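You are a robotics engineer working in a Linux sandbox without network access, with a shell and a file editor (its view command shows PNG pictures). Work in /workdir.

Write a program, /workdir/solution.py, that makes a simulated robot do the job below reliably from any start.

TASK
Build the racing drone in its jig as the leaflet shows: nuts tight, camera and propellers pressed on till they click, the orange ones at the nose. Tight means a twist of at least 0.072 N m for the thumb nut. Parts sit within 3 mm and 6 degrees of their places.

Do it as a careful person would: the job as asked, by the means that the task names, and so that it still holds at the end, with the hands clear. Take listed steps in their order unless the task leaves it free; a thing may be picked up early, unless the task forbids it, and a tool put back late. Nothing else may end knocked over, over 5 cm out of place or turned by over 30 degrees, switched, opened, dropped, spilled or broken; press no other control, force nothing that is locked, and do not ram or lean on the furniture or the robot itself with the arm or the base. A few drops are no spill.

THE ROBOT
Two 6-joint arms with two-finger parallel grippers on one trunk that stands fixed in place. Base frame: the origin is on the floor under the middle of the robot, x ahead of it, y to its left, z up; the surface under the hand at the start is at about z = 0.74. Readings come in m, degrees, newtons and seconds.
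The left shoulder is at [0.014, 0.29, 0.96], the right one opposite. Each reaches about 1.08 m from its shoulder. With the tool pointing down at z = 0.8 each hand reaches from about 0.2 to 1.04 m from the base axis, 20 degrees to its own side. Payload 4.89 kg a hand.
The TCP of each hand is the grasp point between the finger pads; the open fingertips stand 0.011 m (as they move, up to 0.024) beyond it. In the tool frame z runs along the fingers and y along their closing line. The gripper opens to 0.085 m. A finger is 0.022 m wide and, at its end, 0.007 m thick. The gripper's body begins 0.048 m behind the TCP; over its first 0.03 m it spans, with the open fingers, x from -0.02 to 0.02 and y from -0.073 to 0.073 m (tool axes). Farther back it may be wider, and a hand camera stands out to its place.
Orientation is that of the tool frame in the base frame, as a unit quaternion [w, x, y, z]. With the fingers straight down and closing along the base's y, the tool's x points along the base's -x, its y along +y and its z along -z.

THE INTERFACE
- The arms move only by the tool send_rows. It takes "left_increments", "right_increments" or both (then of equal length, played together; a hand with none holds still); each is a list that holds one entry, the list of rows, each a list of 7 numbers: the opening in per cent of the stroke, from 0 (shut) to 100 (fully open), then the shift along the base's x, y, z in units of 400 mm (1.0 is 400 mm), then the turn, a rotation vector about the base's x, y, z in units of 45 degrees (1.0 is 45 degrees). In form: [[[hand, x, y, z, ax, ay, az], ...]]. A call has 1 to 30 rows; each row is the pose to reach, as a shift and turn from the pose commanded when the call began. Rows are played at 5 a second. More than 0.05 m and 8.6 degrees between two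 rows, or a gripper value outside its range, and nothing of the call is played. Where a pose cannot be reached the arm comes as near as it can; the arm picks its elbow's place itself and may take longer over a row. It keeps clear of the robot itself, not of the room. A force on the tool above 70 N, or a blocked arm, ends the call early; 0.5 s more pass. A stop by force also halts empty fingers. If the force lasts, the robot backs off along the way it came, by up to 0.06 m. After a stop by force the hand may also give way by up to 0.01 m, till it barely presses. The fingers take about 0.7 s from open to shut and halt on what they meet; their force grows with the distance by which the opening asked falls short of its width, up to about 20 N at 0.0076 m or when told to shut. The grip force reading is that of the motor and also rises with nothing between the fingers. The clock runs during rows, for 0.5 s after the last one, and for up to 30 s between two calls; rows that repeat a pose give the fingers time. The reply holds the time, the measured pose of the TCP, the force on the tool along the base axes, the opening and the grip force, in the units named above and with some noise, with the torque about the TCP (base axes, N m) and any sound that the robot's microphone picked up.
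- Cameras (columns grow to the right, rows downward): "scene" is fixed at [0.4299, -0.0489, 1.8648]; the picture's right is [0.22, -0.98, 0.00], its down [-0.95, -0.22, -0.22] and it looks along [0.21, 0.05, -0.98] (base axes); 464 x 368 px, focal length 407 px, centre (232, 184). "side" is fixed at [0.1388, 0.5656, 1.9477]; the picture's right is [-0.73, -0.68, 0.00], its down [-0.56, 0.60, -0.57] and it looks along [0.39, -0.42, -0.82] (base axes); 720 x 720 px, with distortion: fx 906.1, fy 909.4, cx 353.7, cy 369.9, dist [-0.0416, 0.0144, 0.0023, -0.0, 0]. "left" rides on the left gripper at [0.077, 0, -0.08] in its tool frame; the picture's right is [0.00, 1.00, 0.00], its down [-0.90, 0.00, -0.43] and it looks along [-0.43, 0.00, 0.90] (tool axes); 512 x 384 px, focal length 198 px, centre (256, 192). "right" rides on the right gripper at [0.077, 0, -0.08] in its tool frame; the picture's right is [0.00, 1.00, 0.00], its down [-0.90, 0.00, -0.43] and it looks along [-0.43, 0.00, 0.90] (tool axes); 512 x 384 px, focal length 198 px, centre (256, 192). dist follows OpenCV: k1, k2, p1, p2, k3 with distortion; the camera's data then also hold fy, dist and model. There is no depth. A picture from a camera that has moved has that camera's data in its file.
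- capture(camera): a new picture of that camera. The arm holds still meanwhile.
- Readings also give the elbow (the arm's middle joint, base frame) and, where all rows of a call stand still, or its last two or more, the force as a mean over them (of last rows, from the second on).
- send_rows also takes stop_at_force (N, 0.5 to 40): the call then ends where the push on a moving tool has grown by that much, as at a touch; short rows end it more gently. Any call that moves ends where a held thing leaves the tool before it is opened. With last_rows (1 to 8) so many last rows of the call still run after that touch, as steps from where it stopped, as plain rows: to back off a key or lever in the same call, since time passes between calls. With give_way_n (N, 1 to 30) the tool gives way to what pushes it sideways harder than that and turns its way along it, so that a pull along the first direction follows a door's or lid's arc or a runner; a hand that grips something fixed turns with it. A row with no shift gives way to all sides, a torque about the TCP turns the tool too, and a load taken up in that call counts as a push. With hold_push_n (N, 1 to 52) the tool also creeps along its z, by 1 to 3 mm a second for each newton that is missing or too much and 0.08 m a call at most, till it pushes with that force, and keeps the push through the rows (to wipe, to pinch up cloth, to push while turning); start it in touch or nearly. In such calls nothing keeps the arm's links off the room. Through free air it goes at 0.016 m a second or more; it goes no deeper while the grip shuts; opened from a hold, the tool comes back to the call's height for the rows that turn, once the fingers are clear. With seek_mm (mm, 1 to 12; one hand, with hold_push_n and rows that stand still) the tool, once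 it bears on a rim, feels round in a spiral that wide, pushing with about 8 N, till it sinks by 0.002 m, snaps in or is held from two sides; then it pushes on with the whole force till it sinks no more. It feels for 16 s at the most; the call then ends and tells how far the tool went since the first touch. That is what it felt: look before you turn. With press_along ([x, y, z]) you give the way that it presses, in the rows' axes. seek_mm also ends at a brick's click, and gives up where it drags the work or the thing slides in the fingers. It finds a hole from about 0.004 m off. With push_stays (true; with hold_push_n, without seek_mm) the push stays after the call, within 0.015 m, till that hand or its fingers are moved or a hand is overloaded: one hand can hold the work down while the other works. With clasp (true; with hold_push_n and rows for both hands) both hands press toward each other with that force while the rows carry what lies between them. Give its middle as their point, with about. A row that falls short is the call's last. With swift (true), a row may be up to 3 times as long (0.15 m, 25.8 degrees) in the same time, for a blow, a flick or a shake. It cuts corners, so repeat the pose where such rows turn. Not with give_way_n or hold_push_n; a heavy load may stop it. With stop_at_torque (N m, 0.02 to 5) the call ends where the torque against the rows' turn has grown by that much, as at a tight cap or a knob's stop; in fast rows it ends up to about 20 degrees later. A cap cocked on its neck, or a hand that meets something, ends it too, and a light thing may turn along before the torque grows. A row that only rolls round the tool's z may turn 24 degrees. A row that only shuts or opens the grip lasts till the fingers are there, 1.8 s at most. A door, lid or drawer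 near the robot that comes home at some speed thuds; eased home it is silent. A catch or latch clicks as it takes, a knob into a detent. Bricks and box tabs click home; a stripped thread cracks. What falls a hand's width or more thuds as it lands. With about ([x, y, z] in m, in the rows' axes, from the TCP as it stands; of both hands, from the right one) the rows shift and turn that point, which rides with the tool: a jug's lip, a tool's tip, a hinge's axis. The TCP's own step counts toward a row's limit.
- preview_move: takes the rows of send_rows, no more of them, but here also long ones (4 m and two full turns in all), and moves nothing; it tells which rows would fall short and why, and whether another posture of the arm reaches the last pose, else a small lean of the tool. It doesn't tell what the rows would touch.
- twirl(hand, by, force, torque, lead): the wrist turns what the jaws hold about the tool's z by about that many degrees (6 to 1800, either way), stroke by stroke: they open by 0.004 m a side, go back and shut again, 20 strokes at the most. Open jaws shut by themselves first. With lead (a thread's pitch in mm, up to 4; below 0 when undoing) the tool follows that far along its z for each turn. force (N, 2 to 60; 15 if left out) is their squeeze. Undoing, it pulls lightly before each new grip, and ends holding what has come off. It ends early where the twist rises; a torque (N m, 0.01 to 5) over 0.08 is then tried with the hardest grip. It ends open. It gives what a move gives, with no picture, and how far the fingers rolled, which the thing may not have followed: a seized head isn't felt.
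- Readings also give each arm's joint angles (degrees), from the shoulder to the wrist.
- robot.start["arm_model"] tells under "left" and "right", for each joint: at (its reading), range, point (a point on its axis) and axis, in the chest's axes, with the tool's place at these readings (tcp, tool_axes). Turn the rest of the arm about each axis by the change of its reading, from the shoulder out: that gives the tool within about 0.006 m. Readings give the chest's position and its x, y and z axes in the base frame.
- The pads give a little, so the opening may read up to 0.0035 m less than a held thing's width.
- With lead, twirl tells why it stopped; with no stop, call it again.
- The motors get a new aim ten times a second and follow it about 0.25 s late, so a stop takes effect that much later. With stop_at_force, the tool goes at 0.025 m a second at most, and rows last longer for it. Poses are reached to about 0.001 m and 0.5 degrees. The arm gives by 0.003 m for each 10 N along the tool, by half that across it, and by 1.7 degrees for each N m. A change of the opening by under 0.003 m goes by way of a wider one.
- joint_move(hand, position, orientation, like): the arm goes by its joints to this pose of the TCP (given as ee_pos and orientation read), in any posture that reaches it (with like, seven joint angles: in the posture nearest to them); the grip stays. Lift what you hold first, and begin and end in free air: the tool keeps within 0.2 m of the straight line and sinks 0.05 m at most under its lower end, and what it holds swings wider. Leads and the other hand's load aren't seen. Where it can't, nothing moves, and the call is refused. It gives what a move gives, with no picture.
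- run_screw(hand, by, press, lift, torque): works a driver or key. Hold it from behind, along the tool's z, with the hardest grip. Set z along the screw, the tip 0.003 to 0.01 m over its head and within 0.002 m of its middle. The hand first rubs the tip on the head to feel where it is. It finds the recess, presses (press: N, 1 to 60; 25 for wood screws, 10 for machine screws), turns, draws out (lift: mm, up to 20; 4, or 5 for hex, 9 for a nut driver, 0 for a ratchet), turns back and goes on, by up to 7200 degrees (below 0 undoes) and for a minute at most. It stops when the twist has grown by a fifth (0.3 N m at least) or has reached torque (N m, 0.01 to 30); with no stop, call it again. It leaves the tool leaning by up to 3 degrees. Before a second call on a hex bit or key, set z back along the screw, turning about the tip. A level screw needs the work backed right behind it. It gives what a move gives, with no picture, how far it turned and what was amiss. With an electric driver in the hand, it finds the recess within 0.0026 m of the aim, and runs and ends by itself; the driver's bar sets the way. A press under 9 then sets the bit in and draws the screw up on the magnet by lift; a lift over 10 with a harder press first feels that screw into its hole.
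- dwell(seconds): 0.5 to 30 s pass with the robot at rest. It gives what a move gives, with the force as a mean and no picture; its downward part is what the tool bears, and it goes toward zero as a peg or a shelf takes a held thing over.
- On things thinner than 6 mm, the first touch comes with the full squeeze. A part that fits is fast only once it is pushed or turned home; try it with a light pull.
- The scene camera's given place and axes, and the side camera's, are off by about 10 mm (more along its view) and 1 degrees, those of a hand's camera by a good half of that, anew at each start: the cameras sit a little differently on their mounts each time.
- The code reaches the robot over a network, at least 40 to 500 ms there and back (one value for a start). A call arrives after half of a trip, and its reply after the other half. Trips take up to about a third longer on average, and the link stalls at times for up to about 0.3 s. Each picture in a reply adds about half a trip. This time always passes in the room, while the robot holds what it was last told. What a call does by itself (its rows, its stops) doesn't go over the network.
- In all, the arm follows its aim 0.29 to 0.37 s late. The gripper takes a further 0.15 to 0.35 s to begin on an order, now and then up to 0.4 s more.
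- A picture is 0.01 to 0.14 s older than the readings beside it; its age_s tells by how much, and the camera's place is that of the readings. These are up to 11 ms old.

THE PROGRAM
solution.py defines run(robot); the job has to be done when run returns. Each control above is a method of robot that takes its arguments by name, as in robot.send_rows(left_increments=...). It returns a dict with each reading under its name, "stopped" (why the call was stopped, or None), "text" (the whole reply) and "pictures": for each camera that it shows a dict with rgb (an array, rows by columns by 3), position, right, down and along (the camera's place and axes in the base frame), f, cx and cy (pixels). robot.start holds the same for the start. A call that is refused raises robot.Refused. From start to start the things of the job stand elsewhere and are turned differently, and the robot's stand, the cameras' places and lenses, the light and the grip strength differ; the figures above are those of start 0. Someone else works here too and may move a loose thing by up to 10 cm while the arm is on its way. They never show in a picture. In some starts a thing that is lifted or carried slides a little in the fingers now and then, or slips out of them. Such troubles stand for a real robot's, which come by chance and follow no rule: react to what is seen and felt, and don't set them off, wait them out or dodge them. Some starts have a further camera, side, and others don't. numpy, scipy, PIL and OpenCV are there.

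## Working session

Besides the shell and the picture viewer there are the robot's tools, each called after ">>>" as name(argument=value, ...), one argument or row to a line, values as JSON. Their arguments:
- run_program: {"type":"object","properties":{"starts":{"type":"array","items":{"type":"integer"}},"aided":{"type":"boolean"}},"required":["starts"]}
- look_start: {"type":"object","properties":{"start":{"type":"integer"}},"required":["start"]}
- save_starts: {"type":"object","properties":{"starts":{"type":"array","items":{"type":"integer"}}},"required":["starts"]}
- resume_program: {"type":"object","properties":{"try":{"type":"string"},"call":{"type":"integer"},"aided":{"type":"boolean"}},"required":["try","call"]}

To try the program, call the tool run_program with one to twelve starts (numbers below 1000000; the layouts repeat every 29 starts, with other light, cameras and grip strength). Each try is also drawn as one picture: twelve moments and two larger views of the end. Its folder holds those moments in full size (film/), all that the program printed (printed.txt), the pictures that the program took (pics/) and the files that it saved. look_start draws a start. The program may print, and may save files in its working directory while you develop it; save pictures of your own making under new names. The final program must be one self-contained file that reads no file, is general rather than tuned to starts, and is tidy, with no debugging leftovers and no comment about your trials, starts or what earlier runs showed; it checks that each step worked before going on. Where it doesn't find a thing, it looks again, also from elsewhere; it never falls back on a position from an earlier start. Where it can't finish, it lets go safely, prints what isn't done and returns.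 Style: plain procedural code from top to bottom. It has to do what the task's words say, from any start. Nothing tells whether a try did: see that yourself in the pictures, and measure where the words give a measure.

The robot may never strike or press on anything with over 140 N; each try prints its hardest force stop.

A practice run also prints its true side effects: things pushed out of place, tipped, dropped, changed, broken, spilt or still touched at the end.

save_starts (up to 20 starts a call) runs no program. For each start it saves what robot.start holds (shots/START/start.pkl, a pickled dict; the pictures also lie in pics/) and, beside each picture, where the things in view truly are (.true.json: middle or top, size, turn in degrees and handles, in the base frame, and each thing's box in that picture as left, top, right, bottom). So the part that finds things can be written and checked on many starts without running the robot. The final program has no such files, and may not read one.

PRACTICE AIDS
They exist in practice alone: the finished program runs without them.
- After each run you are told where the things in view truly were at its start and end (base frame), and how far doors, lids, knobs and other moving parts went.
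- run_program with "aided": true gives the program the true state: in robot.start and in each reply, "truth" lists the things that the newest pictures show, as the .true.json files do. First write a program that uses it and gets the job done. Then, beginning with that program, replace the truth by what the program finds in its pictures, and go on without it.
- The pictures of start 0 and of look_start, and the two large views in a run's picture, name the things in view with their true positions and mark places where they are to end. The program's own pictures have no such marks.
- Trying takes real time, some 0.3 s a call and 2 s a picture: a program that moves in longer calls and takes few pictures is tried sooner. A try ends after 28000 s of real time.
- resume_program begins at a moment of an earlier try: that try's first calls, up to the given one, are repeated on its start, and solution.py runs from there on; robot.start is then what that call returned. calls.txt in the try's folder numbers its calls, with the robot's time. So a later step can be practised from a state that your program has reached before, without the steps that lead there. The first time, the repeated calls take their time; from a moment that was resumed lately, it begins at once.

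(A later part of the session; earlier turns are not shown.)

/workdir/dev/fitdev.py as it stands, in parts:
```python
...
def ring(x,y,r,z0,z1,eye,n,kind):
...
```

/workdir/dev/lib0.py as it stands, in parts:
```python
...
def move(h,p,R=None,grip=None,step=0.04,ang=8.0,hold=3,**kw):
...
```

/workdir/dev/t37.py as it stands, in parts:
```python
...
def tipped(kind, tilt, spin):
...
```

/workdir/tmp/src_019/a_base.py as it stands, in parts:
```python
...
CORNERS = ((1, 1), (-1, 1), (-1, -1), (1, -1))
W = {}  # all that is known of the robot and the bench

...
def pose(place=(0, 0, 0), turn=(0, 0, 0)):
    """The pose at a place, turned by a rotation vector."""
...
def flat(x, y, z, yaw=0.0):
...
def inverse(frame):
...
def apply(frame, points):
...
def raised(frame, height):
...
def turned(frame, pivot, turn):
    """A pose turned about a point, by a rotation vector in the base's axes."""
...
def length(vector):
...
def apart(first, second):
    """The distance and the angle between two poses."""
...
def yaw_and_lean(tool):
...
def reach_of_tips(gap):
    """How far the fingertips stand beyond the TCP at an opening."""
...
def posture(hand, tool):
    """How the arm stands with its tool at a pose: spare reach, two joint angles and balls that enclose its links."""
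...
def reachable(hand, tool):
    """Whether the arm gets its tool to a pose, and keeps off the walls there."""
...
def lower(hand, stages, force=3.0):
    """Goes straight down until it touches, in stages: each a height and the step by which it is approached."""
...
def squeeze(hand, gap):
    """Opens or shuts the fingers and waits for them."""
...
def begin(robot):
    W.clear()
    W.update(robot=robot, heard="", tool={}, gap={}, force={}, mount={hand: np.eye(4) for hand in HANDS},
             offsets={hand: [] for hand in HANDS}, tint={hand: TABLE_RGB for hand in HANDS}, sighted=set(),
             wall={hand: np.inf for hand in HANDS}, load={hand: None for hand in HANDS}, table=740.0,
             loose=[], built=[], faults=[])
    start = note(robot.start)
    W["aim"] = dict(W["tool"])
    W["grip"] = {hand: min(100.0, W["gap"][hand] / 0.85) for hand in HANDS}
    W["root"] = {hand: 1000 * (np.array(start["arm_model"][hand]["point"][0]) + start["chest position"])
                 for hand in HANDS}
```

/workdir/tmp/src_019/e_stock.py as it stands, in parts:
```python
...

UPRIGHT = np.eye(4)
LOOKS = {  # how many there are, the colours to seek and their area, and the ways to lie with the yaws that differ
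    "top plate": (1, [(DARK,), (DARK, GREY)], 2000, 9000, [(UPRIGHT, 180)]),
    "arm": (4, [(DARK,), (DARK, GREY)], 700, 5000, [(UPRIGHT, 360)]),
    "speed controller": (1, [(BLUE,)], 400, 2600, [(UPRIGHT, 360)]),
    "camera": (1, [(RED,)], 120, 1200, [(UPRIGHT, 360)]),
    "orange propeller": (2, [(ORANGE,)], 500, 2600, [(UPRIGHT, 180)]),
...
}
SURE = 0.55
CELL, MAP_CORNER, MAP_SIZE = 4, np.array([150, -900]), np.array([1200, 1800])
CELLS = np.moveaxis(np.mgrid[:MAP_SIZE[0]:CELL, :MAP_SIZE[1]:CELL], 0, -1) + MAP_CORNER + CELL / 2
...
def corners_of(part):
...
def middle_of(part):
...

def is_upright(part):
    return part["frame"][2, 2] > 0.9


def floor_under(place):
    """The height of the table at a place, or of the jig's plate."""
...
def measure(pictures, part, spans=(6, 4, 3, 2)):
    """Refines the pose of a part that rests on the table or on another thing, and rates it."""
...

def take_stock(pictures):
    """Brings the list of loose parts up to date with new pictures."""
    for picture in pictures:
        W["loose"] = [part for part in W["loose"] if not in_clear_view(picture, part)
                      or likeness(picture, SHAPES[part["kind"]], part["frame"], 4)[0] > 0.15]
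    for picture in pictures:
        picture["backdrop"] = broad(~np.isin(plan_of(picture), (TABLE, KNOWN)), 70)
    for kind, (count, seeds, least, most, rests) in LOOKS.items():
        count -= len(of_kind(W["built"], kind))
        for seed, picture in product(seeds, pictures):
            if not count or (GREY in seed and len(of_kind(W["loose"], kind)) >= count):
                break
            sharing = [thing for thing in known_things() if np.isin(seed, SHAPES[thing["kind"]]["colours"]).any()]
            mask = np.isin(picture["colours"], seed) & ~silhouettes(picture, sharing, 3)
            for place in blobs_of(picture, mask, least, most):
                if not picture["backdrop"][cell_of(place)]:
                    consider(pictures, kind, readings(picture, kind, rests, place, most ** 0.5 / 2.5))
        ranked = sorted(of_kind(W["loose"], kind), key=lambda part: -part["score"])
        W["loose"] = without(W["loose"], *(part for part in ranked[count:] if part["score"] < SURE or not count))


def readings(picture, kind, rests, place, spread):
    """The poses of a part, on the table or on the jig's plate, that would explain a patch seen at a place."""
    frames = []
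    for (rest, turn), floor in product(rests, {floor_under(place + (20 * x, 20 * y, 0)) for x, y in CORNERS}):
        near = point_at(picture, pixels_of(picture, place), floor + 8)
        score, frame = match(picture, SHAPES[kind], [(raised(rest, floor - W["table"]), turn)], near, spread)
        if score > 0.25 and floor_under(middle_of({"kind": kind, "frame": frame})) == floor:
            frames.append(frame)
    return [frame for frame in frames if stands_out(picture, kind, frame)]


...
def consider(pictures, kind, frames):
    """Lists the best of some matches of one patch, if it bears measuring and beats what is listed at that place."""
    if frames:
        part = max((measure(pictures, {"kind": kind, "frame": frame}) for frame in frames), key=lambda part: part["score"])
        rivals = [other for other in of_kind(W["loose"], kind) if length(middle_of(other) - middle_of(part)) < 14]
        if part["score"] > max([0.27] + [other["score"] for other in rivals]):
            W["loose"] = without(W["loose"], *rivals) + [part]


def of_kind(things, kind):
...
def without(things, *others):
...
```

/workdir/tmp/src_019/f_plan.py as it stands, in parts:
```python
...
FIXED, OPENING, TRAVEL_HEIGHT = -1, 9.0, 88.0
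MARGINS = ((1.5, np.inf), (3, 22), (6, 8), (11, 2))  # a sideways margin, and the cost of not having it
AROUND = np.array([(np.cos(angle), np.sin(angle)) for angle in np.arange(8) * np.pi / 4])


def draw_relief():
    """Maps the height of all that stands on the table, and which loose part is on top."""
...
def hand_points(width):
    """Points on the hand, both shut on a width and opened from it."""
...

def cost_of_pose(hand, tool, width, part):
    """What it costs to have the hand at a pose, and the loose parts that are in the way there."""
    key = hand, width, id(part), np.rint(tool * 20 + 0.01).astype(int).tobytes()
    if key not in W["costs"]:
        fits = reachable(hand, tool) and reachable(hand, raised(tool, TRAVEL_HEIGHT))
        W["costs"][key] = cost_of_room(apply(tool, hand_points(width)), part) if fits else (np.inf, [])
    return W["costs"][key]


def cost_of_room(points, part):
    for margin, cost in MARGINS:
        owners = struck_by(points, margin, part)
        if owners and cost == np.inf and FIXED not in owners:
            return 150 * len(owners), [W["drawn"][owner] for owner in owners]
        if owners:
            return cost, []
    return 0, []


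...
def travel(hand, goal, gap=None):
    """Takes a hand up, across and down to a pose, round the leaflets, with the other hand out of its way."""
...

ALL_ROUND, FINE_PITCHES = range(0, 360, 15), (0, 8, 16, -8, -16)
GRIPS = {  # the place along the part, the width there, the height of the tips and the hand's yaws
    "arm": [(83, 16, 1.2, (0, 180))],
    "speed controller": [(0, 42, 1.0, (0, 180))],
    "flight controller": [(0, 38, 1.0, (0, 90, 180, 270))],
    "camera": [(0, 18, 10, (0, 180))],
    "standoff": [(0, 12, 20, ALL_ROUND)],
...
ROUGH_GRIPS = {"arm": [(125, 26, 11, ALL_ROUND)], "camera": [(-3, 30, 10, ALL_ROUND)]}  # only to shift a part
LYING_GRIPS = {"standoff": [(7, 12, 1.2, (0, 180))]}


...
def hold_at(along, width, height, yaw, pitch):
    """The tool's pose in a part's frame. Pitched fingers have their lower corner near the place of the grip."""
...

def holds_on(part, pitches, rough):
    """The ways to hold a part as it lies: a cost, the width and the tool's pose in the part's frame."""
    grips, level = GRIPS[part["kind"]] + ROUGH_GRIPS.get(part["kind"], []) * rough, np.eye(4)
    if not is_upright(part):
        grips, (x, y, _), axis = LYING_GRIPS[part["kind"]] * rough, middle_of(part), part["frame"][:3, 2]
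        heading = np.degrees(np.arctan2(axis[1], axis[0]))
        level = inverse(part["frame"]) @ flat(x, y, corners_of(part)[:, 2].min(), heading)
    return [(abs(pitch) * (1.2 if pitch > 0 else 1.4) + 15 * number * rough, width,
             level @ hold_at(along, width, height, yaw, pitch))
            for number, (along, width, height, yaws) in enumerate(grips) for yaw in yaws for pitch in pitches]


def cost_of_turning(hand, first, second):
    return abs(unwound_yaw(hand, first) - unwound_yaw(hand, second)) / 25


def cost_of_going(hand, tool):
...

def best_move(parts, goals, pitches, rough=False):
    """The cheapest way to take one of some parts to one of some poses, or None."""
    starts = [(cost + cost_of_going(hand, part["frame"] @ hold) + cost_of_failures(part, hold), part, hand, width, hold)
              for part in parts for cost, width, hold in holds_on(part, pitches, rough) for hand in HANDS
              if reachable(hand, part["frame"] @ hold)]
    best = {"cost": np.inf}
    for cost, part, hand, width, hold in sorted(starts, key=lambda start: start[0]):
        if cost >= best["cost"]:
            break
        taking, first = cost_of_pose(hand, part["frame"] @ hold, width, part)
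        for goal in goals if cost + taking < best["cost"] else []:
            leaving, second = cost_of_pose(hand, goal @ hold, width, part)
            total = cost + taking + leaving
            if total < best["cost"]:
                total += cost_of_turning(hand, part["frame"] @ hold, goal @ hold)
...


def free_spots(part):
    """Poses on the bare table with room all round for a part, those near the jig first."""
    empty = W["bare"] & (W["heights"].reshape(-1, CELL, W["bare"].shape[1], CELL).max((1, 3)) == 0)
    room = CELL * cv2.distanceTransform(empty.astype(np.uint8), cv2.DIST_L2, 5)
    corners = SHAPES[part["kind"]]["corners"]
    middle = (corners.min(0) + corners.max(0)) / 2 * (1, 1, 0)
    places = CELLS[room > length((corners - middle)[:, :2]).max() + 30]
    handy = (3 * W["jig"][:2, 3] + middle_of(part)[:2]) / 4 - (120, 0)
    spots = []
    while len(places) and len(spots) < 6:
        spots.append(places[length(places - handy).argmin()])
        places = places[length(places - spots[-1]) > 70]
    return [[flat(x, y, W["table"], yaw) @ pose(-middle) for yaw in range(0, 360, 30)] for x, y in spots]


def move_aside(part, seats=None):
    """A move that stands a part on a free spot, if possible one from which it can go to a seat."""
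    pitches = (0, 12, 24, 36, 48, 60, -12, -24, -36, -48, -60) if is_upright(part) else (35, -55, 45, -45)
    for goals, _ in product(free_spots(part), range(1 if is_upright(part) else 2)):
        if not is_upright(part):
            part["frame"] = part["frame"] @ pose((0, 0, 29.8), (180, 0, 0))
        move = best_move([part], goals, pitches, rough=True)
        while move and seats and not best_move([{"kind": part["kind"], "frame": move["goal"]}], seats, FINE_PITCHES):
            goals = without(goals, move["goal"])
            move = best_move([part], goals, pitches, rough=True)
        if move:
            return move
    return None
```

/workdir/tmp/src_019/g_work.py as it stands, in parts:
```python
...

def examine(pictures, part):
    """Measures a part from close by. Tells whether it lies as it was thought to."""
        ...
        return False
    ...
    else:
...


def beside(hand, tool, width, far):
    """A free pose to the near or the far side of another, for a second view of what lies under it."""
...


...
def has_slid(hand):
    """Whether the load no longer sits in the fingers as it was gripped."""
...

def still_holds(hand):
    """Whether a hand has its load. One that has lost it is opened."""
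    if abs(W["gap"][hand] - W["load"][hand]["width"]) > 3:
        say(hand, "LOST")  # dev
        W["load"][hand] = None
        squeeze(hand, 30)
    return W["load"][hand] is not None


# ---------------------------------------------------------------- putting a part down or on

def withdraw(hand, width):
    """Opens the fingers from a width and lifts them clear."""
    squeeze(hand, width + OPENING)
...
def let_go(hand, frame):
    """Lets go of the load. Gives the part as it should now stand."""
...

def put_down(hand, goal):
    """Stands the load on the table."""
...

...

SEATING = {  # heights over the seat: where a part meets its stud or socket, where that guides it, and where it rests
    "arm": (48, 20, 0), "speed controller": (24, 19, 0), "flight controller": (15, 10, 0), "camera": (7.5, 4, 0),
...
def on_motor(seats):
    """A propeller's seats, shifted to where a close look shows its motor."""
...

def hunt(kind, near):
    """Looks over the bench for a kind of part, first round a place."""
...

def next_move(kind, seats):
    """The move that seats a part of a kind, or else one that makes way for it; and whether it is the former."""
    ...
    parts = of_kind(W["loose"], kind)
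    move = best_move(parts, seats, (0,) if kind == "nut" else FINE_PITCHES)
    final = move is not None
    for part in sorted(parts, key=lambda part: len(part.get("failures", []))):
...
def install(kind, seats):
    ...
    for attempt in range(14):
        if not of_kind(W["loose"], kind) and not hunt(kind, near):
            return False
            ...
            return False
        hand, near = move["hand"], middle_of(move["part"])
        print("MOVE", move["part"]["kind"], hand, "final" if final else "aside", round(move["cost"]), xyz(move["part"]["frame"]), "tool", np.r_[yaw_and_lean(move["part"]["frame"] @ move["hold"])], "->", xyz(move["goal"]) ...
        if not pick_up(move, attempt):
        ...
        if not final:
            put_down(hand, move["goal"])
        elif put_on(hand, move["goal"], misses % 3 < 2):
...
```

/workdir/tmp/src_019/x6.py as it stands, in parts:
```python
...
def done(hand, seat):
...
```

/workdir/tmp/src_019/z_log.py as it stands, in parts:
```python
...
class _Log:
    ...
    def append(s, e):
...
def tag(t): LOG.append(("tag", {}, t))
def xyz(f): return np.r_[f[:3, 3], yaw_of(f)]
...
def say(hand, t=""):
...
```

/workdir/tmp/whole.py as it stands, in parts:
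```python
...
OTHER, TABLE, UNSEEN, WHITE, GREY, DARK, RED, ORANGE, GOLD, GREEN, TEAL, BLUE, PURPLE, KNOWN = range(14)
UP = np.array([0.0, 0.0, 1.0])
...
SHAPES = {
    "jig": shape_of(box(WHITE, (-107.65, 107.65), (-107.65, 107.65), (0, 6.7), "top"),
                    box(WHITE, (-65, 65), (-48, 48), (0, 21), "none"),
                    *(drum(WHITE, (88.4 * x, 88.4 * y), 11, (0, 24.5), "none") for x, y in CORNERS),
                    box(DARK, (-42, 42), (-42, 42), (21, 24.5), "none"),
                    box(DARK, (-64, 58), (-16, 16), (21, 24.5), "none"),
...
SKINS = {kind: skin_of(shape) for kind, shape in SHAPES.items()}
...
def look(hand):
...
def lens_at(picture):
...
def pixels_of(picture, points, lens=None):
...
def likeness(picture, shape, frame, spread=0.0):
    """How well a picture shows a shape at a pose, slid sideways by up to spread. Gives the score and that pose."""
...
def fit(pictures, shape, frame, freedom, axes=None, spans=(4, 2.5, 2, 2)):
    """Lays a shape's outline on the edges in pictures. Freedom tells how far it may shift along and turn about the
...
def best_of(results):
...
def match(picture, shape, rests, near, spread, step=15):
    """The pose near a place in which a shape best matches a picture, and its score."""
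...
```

View /workdir/tmp/nut.png

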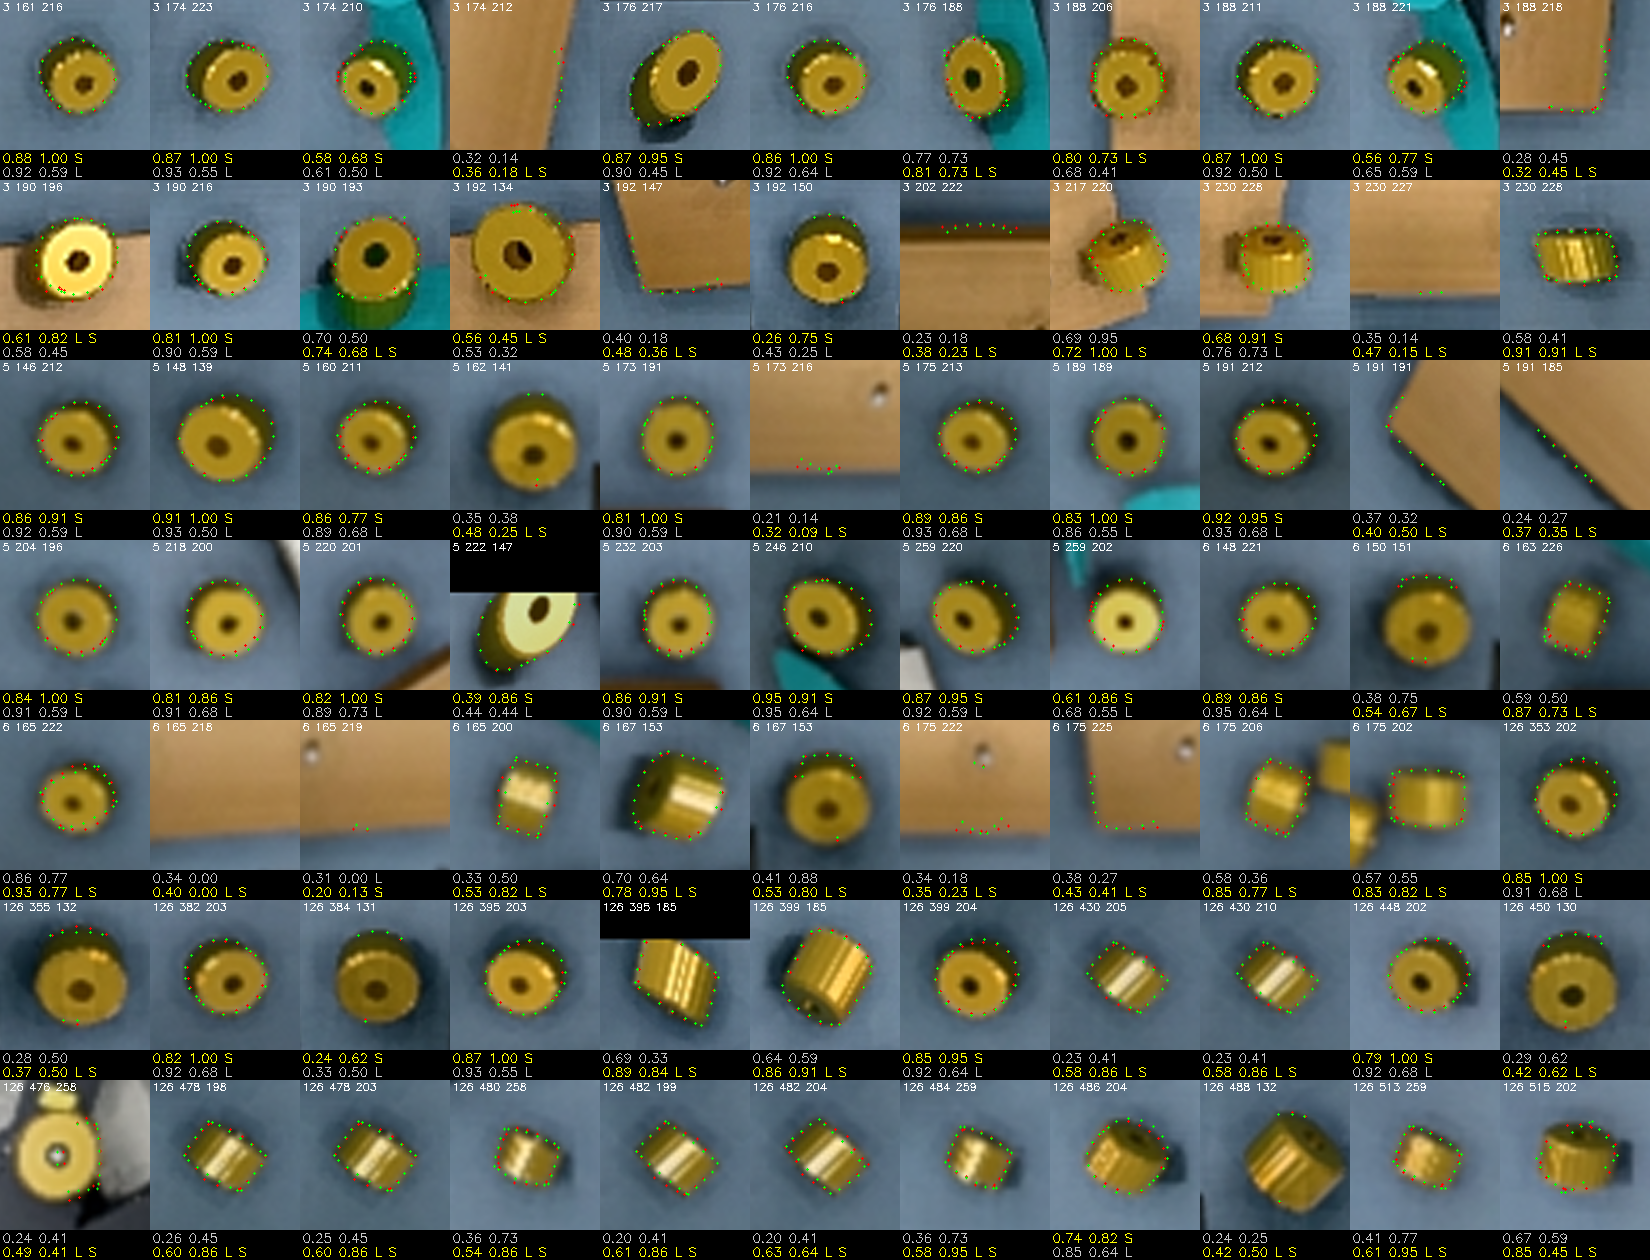

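View /workdir/tmp/propeller.png

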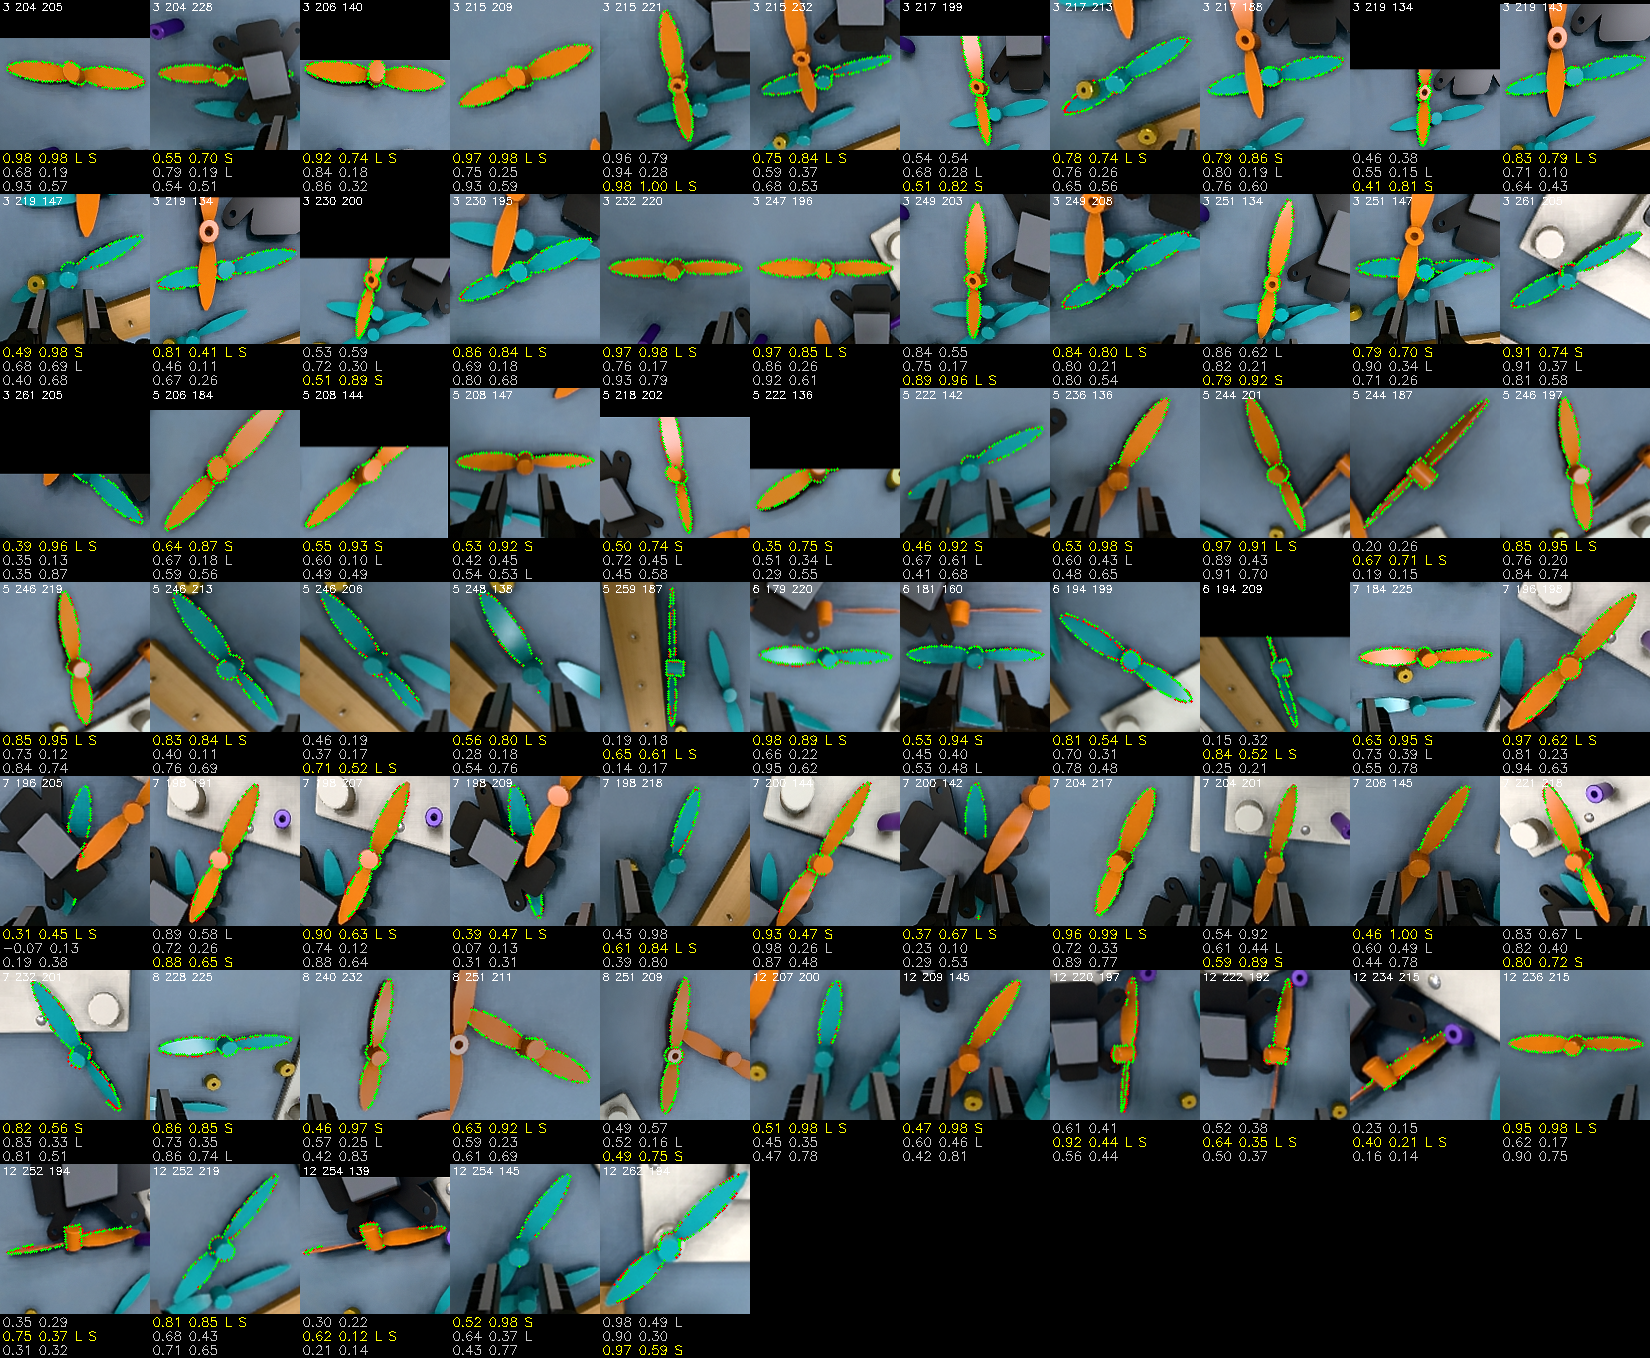

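```bash
cd /workdir && cp -r src tmp/src_020 && python3 - <<'EOF'
import re
def sub(path, old, new, n=1):
    s=open(path).read(); assert s.count(old)==n,(path,old,s.count(old)); open(path,'w').write(s.replace(old,new))
E='src/e_stock.py'; F='src/f_plan.py'; G='src/g_work.py'; A='src/a_base.py'
s=open(E).read()
a=s.index('UPRIGHT = np.eye(4)'); b=s.index('SURE = 0.55')
s=s[:a]+'''LOOKS = {  # how many there are, the colours to seek and their area, and the range of the yaws that look different
    "top plate": (1, [(DARK,), (DARK, GREY)], 2000, 9000, 180),
    "arm": (4, [(DARK,), (DARK, GREY)], 700, 5000, 360),
    "speed controller": (1, [(BLUE,)], 400, 2600, 360),
    "camera": (1, [(RED,)], 120, 1200, 360),
    "orange propeller": (2, [(ORANGE,)], 500, 2600, 180),
    "teal propeller": (2, [(TEAL,)], 500, 2600, 180),
    "standoff": (4, [(PURPLE,)], 35, 700, 1),
    "nut": (4, [(GOLD,)], 25, 420, 1),
    "flight controller": (1, [(GREEN, WHITE, GREY, DARK, OTHER)], 700, 2600, 360),
}
FALLEN = {  # how a part may lie after a fall: its spin about its axis, its tilt, and the range of the yaws again
    "arm": [(90, 90, 360), (-90, 90, 360)],
    "camera": [(0, 90, 360), (90, 90, 360), (-90, 90, 360)],
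    "standoff": [(0, 90, 180)],
    "nut": [(0, 90, 180)],
    **dict.fromkeys(PROPELLERS, [(90, 90, 360), (0, 180, 180)]),
}
BORES = {"standoff": 0, "nut": 0, **dict.fromkeys(PROPELLERS, 180)}  # the tilt at which a part's bore faces up
'''+s[b:]
open(E,'w').write(s)
sub(E,'''def is_upright(part):
    return part["frame"][2, 2] > 0.9

''','''def tipped(kind, spin, tilt):
    """The pose of a part on the floor with its middle over the origin, spun about its axis and tilted about y."""
    frame = pose(turn=(0, tilt, 0)) @ flat(0, 0, 0, spin)
    corners = apply(frame, SHAPES[kind]["corners"])
    return pose(-np.r_[(corners.min(0) + corners.max(0))[:2] / 2, corners[:, 2].min()]) @ frame


def spin_and_tilt(part):
    x, y, z = np.rint(part["frame"][2, :3]).astype(int)
    return np.degrees(np.arctan2(y, -x)), 90 * (1 - z)


def is_upright(part):
    return spin_and_tilt(part)[1] == 0


def rests_of(kind):
    """The ways a part may lie, with their ranges of yaw. Only standoffs topple unless something has been dropped."""
    fallen = FALLEN.get(kind, []) if W["dropped"] or kind == "standoff" else []
    return [(tipped(kind, spin, tilt), turn) for spin, tilt, turn in [(0, 0, LOOKS[kind][4]), *fallen]]

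''')
sub(E,'for kind, (count, seeds, least, most, rests) in LOOKS.items():','for kind, (count, seeds, least, most, _) in LOOKS.items():')
sub(E,'readings(picture, kind, rests, place, most ** 0.5 / 2.5))','readings(picture, kind, place, most ** 0.5 / 2.5))')
sub(E,'def readings(picture, kind, rests, place, spread):','def readings(picture, kind, place, spread):')
sub(E,'in product(rests, {floor_under(','in product(rests_of(kind), {floor_under(')
sub(E,'''def take_stock(pictures):''','''def credit(picture, part):
    """How well a picture bears out the way a part is thought to lie: by its colours, its outline and its bore."""
    shape = SHAPES[part["kind"]]
    frame, _, met = fit([picture], shape, part["frame"], (2, 2, 0, 0, 0, 3), spans=(2, 2))
    total = likeness(picture, shape, frame)[0] + met
    if BORES.get(part["kind"]) == spin_and_tilt(part)[1]:
        top = corners_of(part)[:, 2].max()
        rings = [pixels_of(picture, np.insert(frame[:2, 3] + radius * AROUND, 2, top, axis=1)) for radius in (0.7, 4.5)]
        bore, rim = (map_coordinates(picture["rgb"].max(2), ring.T[::-1], order=1) for ring in rings)
        total += np.clip(0.75 - bore.min() / (np.median(rim) + 1), -0.3, 0.3)
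    return total


def take_stock(pictures):''')
sub(E,'''        part = max((measure(pictures, {"kind": kind, "frame": frame}) for frame in frames), key=lambda part: part["score"])
''','''        part = max((measure(pictures, {"kind": kind, "frame": frame}) for frame in frames),
                   key=lambda part: part["score"])
''')
sub(A,'''W = {}  # all''','''AROUND = np.array([(np.cos(angle), np.sin(angle)) for angle in np.arange(8) * np.pi / 4])
PROPELLERS = ("orange propeller", "teal propeller")
W = {}  # all''')
sub(F,'''AROUND = np.array([(np.cos(angle), np.sin(angle)) for angle in np.arange(8) * np.pi / 4])
''','')
sub(A,'loose=[], built=[], faults=[])','loose=[], built=[], dropped=False, faults=[])')
EOF
sed -n 1,12p src/f_plan.py; grep -n "propeller" src/[a-w]_*.py | cut -c1-150
```

```text
# ---------------------------------------------------------------- room to work

FIXED, OPENING, TRAVEL_HEIGHT = -1, 9.0, 88.0
MARGINS = ((1.5, np.inf), (3, 22), (6, 8), (11, 2))  # a sideways margin, and the cost of not having it


def draw_relief():
    """Maps the height of all that stands on the table, and which loose part is on top."""
    heights, owners = np.zeros(MAP_SIZE, np.float32), np.full(MAP_SIZE, FIXED, np.int16)
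    things = known_things()
src/a_base.py:14:PROPELLERS = ("orange propeller", "teal propeller")
src/b_shapes.py:101:def propeller_shape(colour):
src/b_shapes.py:142:    "orange propeller": propeller_shape(ORANGE),
src/b_shapes.py:143:    "teal propeller": propeller_shape(TEAL),
src/b_shapes.py:145:WINDINGS = shape_of(drum(ORANGE, (0, 0), 11.1, (-0.3, -0.2)))  # of the motor under a propeller
src/e_stock.py:10:    "orange propeller": (2, [(ORANGE,)], 500, 2600, 180),
src/e_stock.py:11:    "teal propeller": (2, [(TEAL,)], 500, 2600, 180),
src/f_plan.py:120:    "orange propeller": [(0, 14, 9.5, range(0, 360, 30))],
src/f_plan.py:121:    "teal propeller": [(0, 14, 9.5, range(0, 360, 30))],
src/g_work.py:141:    "orange propeller": (9, 4, 0), "teal propeller": (9, 4, 0),
src/g_work.py:167:    return kind == "camera" or kind.endswith("propeller")
src/g_work.py:344:            + [("teal propeller" if motor[0, 3] > 0 else "orange propeller",
src/g_work.py:349:    """A propeller's seats, shifted to where a close look shows its motor."""
src/g_work.py:395:        move, final = next_move(kind, on_motor(seats) if kind.endswith("propeller") else seats)
```

```bash
cd /workdir && python3 - <<'EOF'
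def sub(path, old, new, n=1):
    s=open(path).read(); assert s.count(old)==n,(path,old,s.count(old)); open(path,'w').write(s.replace(old,new))
def between(path, first, last, new):
    s=open(path).read(); a=s.index(first); b=s.index(last,a) if last else len(s); open(path,'w').write(s[:a]+new+s[b:])
E='src/e_stock.py'; F='src/f_plan.py'; G='src/g_work.py'; A='src/a_base.py'
between(F,'def cost_of_pose(','def cost_of_room(','''def low_links(hand, tool):
    """Points on the underside of the arm's links, as far as these come down among the things on the bench."""
    stance = posture(hand, tool)
    bowl = np.vstack([-UP, np.insert(AROUND, 2, -1, axis=1) / np.sqrt(2), np.insert(AROUND, 2, 0, axis=1)])
    points = np.vstack([ball + (radius + 5) * bowl for ball, radius in zip(stance["balls"], stance["radii"])])
    return points[points[:, 2] < W["table"] + TRAVEL_HEIGHT]


def cost_of_pose(hand, tool, width, part):
    """What it costs to have the hand at a pose, and the loose parts that are in the way there."""
    key = hand, width, id(part), np.rint(tool * 20 + 0.01).astype(int).tobytes()
    if key not in W["costs"]:
        W["costs"][key] = np.inf, []
        level = abs(tool[2, 1]) < 0.1 and tool[2, 2] < -0.48
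        if level and reachable(hand, tool) and reachable(hand, raised(tool, TRAVEL_HEIGHT)):
            W["costs"][key] = cost_of_room(np.vstack([apply(tool, hand_points(width)), low_links(hand, tool)]), part)
    return W["costs"][key]


''')
sub(F,'ALL_ROUND, FINE_PITCHES = range(0, 360, 15), (0, 8, 16, -8, -16)','ALL_ROUND, FINE_PITCHES, ROUGH_PITCHES = range(0, 360, 15), (0, 8, 16, -8, -16), range(-60, 61, 12)')
sub(F,'''    "orange propeller": [(0, 14, 9.5, range(0, 360, 30))],
    "teal propeller": [(0, 14, 9.5, range(0, 360, 30))],
''','''    **dict.fromkeys(PROPELLERS, [(0, 14, 9.5, range(0, 360, 30))]),
''')
sub(F,'''LYING_GRIPS = {"standoff": [(7, 12, 1.2, (0, 180))]}
''','''RIGHTING = {  # for a part that lies at a tilt: points to pinch, and tilts from which it falls upright when let go
    ("arm", 90): ([(125, 0, 20)], [35]),
    ("camera", 90): ([(0, 0, 14)], [22]),
    ("standoff", 90): ([(0, 0, 22), (0, 0, 8), (0, 7, 15), (0, -7, 15)], [0, 180]),
    ("nut", 90): ([(0, 0, 13), (0, 0, -3), (0, 7, 5), (0, -7, 5)], [35, 145]),
    **{(kind, 90): ([(0, 0, 20.5)], [35]) for kind in PROPELLERS},
    **{(kind, 180): ([(0, 0, 0)], [60]) for kind in PROPELLERS},
}
''')
between(F,'def holds_on(','def cost_of_turning(','''def cost_of_pitch(pitch):
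    return abs(pitch) * (1.2 if pitch > 0 else 1.4)


@lru_cache(None)
def pinches(kind, spin, tilt):
    """The ways to hold a fallen part in which its widest place between the fingers is well within their pads."""
    rest, ways = tipped(kind, spin, tilt), []
    for point, yaw, pitch in product(RIGHTING[kind, tilt][0], (0, 90, 180, 270), ROUGH_PITCHES):
        tips = (inverse(rest) @ pose(apply(rest, point) * (1, 1, 0))
                @ hold_at(0, 14, 1.2, yaw, pitch) @ pose((0, 0, reach_of_tips(14))))
        x, y, z = apply(inverse(tips), SKINS[kind]).T
        inner, outer = (y[(np.abs(x) < 11.3 - margin) & (z < -margin)] for margin in (3, 0))
        if len(inner) and np.ptp(outer) < min(np.ptp(inner) + 2, 31):
            width, middle = round(np.ptp(outer)), (outer.min() + outer.max()) / 2
            ways.append((cost_of_pitch(pitch), width, tips @ pose((0, middle, -reach_of_tips(width)))))
    return ways


def holds_on(part, rough):
    """The ways to hold a part as it lies: a cost, the width and the tool's pose in the part's frame."""
    kind = part["kind"]
    if not is_upright(part):
        return pinches(kind, *spin_and_tilt(part)) * rough
    pitches = ROUGH_PITCHES if rough else (0,) if kind == "nut" else FINE_PITCHES
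    return [(cost_of_pitch(pitch) + 15 * number * rough, width, hold_at(along, width, height, yaw, pitch))
            for number, (along, width, height, yaws) in enumerate(GRIPS[kind] + ROUGH_GRIPS.get(kind, []) * rough)
            for yaw in yaws for pitch in pitches]


''')
sub(F,'''def best_move(parts, goals, pitches, rough=False):''','''def best_move(parts, goals, rough=False):''')
sub(F,'holds_on(part, pitches, rough) for','holds_on(part, rough) for')
between(F,'def free_spots(',None,'''def free_spots(part):
    """Places on the bare table with room all round for a part, those near the jig first, each in many yaws."""
    empty = W["bare"] & (W["heights"].reshape(-1, CELL, W["bare"].shape[1], CELL).max((1, 3)) == 0)
    room = CELL * cv2.distanceTransform(empty.astype(np.uint8), cv2.DIST_L2, 5)
    places = CELLS[room > length(apply(tipped(part["kind"], 0, 0), SHAPES[part["kind"]]["corners"])[:, :2]).max() + 30]
    handy = (3 * W["jig"][:2, 3] + middle_of(part)[:2]) / 4 - (120, 0)
    spots = []
    while len(places) and len(spots) < 6:
        spots.append(places[length(places - handy).argmin()])
        places = places[length(places - spots[-1]) > 70]
    return [[flat(x, y, W["table"], yaw) for yaw in range(0, 360, 30)] for x, y in spots]


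def to_free_spot(part, tilts, next_move_from=bool):
    """A move that lets go of a part on a free spot at one of some tilts, such that a further move can follow.
    At any other tilt than it had, the part comes to rest upright."""
    kind, (spin, lying) = part["kind"], spin_and_tilt(part)
    for spots, tilt in product(free_spots(part), tilts):
        goals = [spot @ tipped(kind, spin, tilt) for spot in spots]
        while move := best_move([part], goals, rough=True):
            move["rest"] = move["goal"] @ inverse(tipped(kind, spin, tilt)) @ tipped(kind, spin, tilt * (tilt == lying))
            if next_move_from({"kind": kind, "frame": move["rest"]}):
                return move
            goals = without(goals, move["goal"])
    return None


def stand_up(part):
    return to_free_spot(part, RIGHTING[part["kind"], spin_and_tilt(part)[1]][1])


def move_aside(part, seats=None):
    """A move that takes a part to a free spot. One that stands goes where it can be taken to a seat from;
    one that has fallen over is stood up, or else laid where that can be done."""
    if is_upright(part):
        return to_free_spot(part, [0], lambda placed: not seats or best_move([placed], seats))
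    return stand_up(part) or to_free_spot(part, [spin_and_tilt(part)[1]], stand_up)
''')
between(G,'def examine(','def beside(','''def other_rests(picture, part):
    """The best matches of a part in the other ways in which it may lie."""
    kind, height = part["kind"], corners_of(part)[:, 2].min() - W["table"]
    return [match(picture, SHAPES[kind], [(raised(rest, height), turn)], middle_of(part), 10)[1]
            for rest, turn in rests_of(kind) if rest[2, :3] @ part["frame"][2, :3] < 0.9]


def examine(pictures, part):
    """Measures a part from close by. Tells whether it lies as it was thought to."""
    if not any(part is other for other in W["loose"]):
        return False
    shape, before, middle = SHAPES[part["kind"]], part["frame"], middle_of(part)
    if len(pictures) == 1:
        frames, spread = [turned(before, middle, (0, 0, yaw)) for yaw in ALL_ROUND], 10
    else:
        sight = middle - lens_at(pictures[0])[:3, 3]
        frames, spread = [pose(sight * rise / sight[2]) @ before for rise in (0, -9, -6, -3, 3, 6, 9, 12)], 0
    ways = [likeness(pictures[-1], shape, frame, spread) for frame in frames]
    part["frame"] = best_of((score + 0.1 * (number == 0), frame) for number, (score, frame) in enumerate(ways))[1]
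    measure(pictures, part)
    for frame in other_rests(pictures[0], part):
        rival = measure(pictures, {"kind": part["kind"], "frame": frame})
        print("  rival", np.r_[spin_and_tilt(part)], np.array([credit(picture, part) for picture in pictures]), np.r_[spin_and_tilt(rival)], np.array([credit(picture, rival) for picture in pictures]))  # dev
        if np.mean([credit(picture, rival) - credit(picture, part) for picture in pictures]) > 0.05:
            part.update(rival)
    print("  examine", part["kind"], np.round([ways[0][0], max(way[0] for way in ways)], 2), xyz(part["frame"]), round(part["score"], 2), "moved", middle_of(part) - middle, "raw", round(part["raw"], 1))  # dev
    if part["score"] < 0.3:
        W["loose"] = without(W["loose"], part)
        take_stock(pictures[-1:])
    return part["score"] >= 0.3 and length(middle_of(part) - middle) < 15 and apart(before, part["frame"])[1] < 20


def hunt(kind, *nears):
    """Looks over the bench for one more part of a kind, first round some places, and measures what it finds."""
    places, listed = CELLS[::45, ::55][W["bare"][::45, ::55]], list(W["loose"])
    for place in [*nears, *places[length(places - nears[0][:2]).argsort()]]:
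        tag("hunt " + kind)  # dev
        take_stock(views(np.append(place[:2], W["table"]), 280, ANY_PITCH))
        print("  hunt", kind, place)  # dev
        for part in without(of_kind(W["loose"], kind), *listed):
            tag("close " + kind)  # dev
            pictures = views(middle_of(part), 170, ANY_PITCH, (30, 45, -20))
            for count in range(len(pictures)):
                examine(pictures[:count + 1], part)
        if without(of_kind(W["loose"], kind), *listed):
            return True
    return False


''')
between(G,'def hunt(kind, near):','def next_move(','')
between(G,'def still_holds(','# ------','''def still_holds(hand):
    """Whether a hand has its load. If it has lost it, the part is sought."""
    load = W["load"][hand]
    if abs(W["gap"][hand] - load["width"]) <= 3:
        return True
    say(hand, "LOST")  # dev
    W["load"][hand], W["dropped"] = None, True
    squeeze(hand, 30)
    hunt(load["kind"], middle_of(load), W["tool"][hand][:3, 3])
    return False


''')
between(G,'def put_down(','SEATING = {','''def put_down(hand, goal, rest):
    """Lets go of the load on the table, at a pose from which it comes to rest at another one."""
    tool = goal @ W["load"][hand]["hold"]
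    travel(hand, raised(tool, 18))
    if still_holds(hand):
        has_slid(hand)  # dev
        lower(hand, [(tool[2, 3] + 6, 3), (tool[2, 3] - 6, 1.5)], 2.5)
        say(hand, f"put down {W['tool'][hand][2, 3] - tool[2, 3]:.1f}")  # dev
        W["loose"].append(let_go(hand, rest))
        tag("left " + W["loose"][-1]["kind"]); look(hand)  # dev


def set_aside(hand):
    """Stands the load on the handiest free spot, or else where it was taken from."""
    load = W["load"][hand]
    draw_relief()
    spots = free_spots({"kind": load["kind"], "frame": W["tool"][hand] @ inverse(load["hold"])})
    goals = [spot @ tipped(load["kind"], 0, 0) for spot in sum(spots, [])]
    costs = [cost_of_pose(hand, goal @ load["hold"], round(load["width"]), None)[0]
             + cost_of_going(hand, goal @ load["hold"]) for goal in goals]
    goal = goals[np.argmin(costs)] if np.isfinite(costs).any() else load["frame"]
    put_down(hand, goal, goal)


''')
sub(G,'''    move = best_move(parts, seats, (0,) if kind == "nut" else FINE_PITCHES)
''','''    move = best_move(parts, seats)
''')
between(G,'''        if not of_kind(W["loose"], kind) and not hunt''','''        hand, near = move''','''        move, final = next_move(kind, on_motor(seats) if kind in PROPELLERS else seats)
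        if move is None:
            print("NO MOVE", [xyz(part["frame"]) for part in of_kind(W["loose"], kind)])  # dev
            if hunt(kind, near):
                continue
            return False
''')
sub(G,'put_down(hand, move["goal"])','put_down(hand, move["goal"], move["rest"])')
sub(G,'''    "orange propeller": (9, 4, 0), "teal propeller": (9, 4, 0),
''','''    **dict.fromkeys(PROPELLERS, (9, 4, 0)),
''')
sub(G,'kind == "camera" or kind.endswith("propeller")','kind == "camera" or kind in PROPELLERS')
sub(G,'"tool", np.r_[yaw_and_lean(move["part"]','np.r_[spin_and_tilt(move["part"])], "tool", np.r_[yaw_and_lean(move["part"]')
EOF
grep -n "view(" src/[a-w]_*.py | cut -c1-170
```

```text
src/e_stock.py:94:def in_clear_view(picture, part):
src/e_stock.py:133:        W["loose"] = [part for part in W["loose"] if not in_clear_view(picture, part)
src/f_plan.py:105:def view(target, distance, yaws=range(-150, 180, 30), pitches=(0, 15, 30, 45)):
src/g_work.py:254:    picture = view(middle_of(part), 190)
src/g_work.py:304:    picture = view(apply(W["jig"], (0, 0, 50)), 212, yaw_of(W["jig"]) + np.arange(0, 360, 90), (12,))
src/g_work.py:387:    motor = motor_in(view(seats[0][:3, 3], 150), seats[0])
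```

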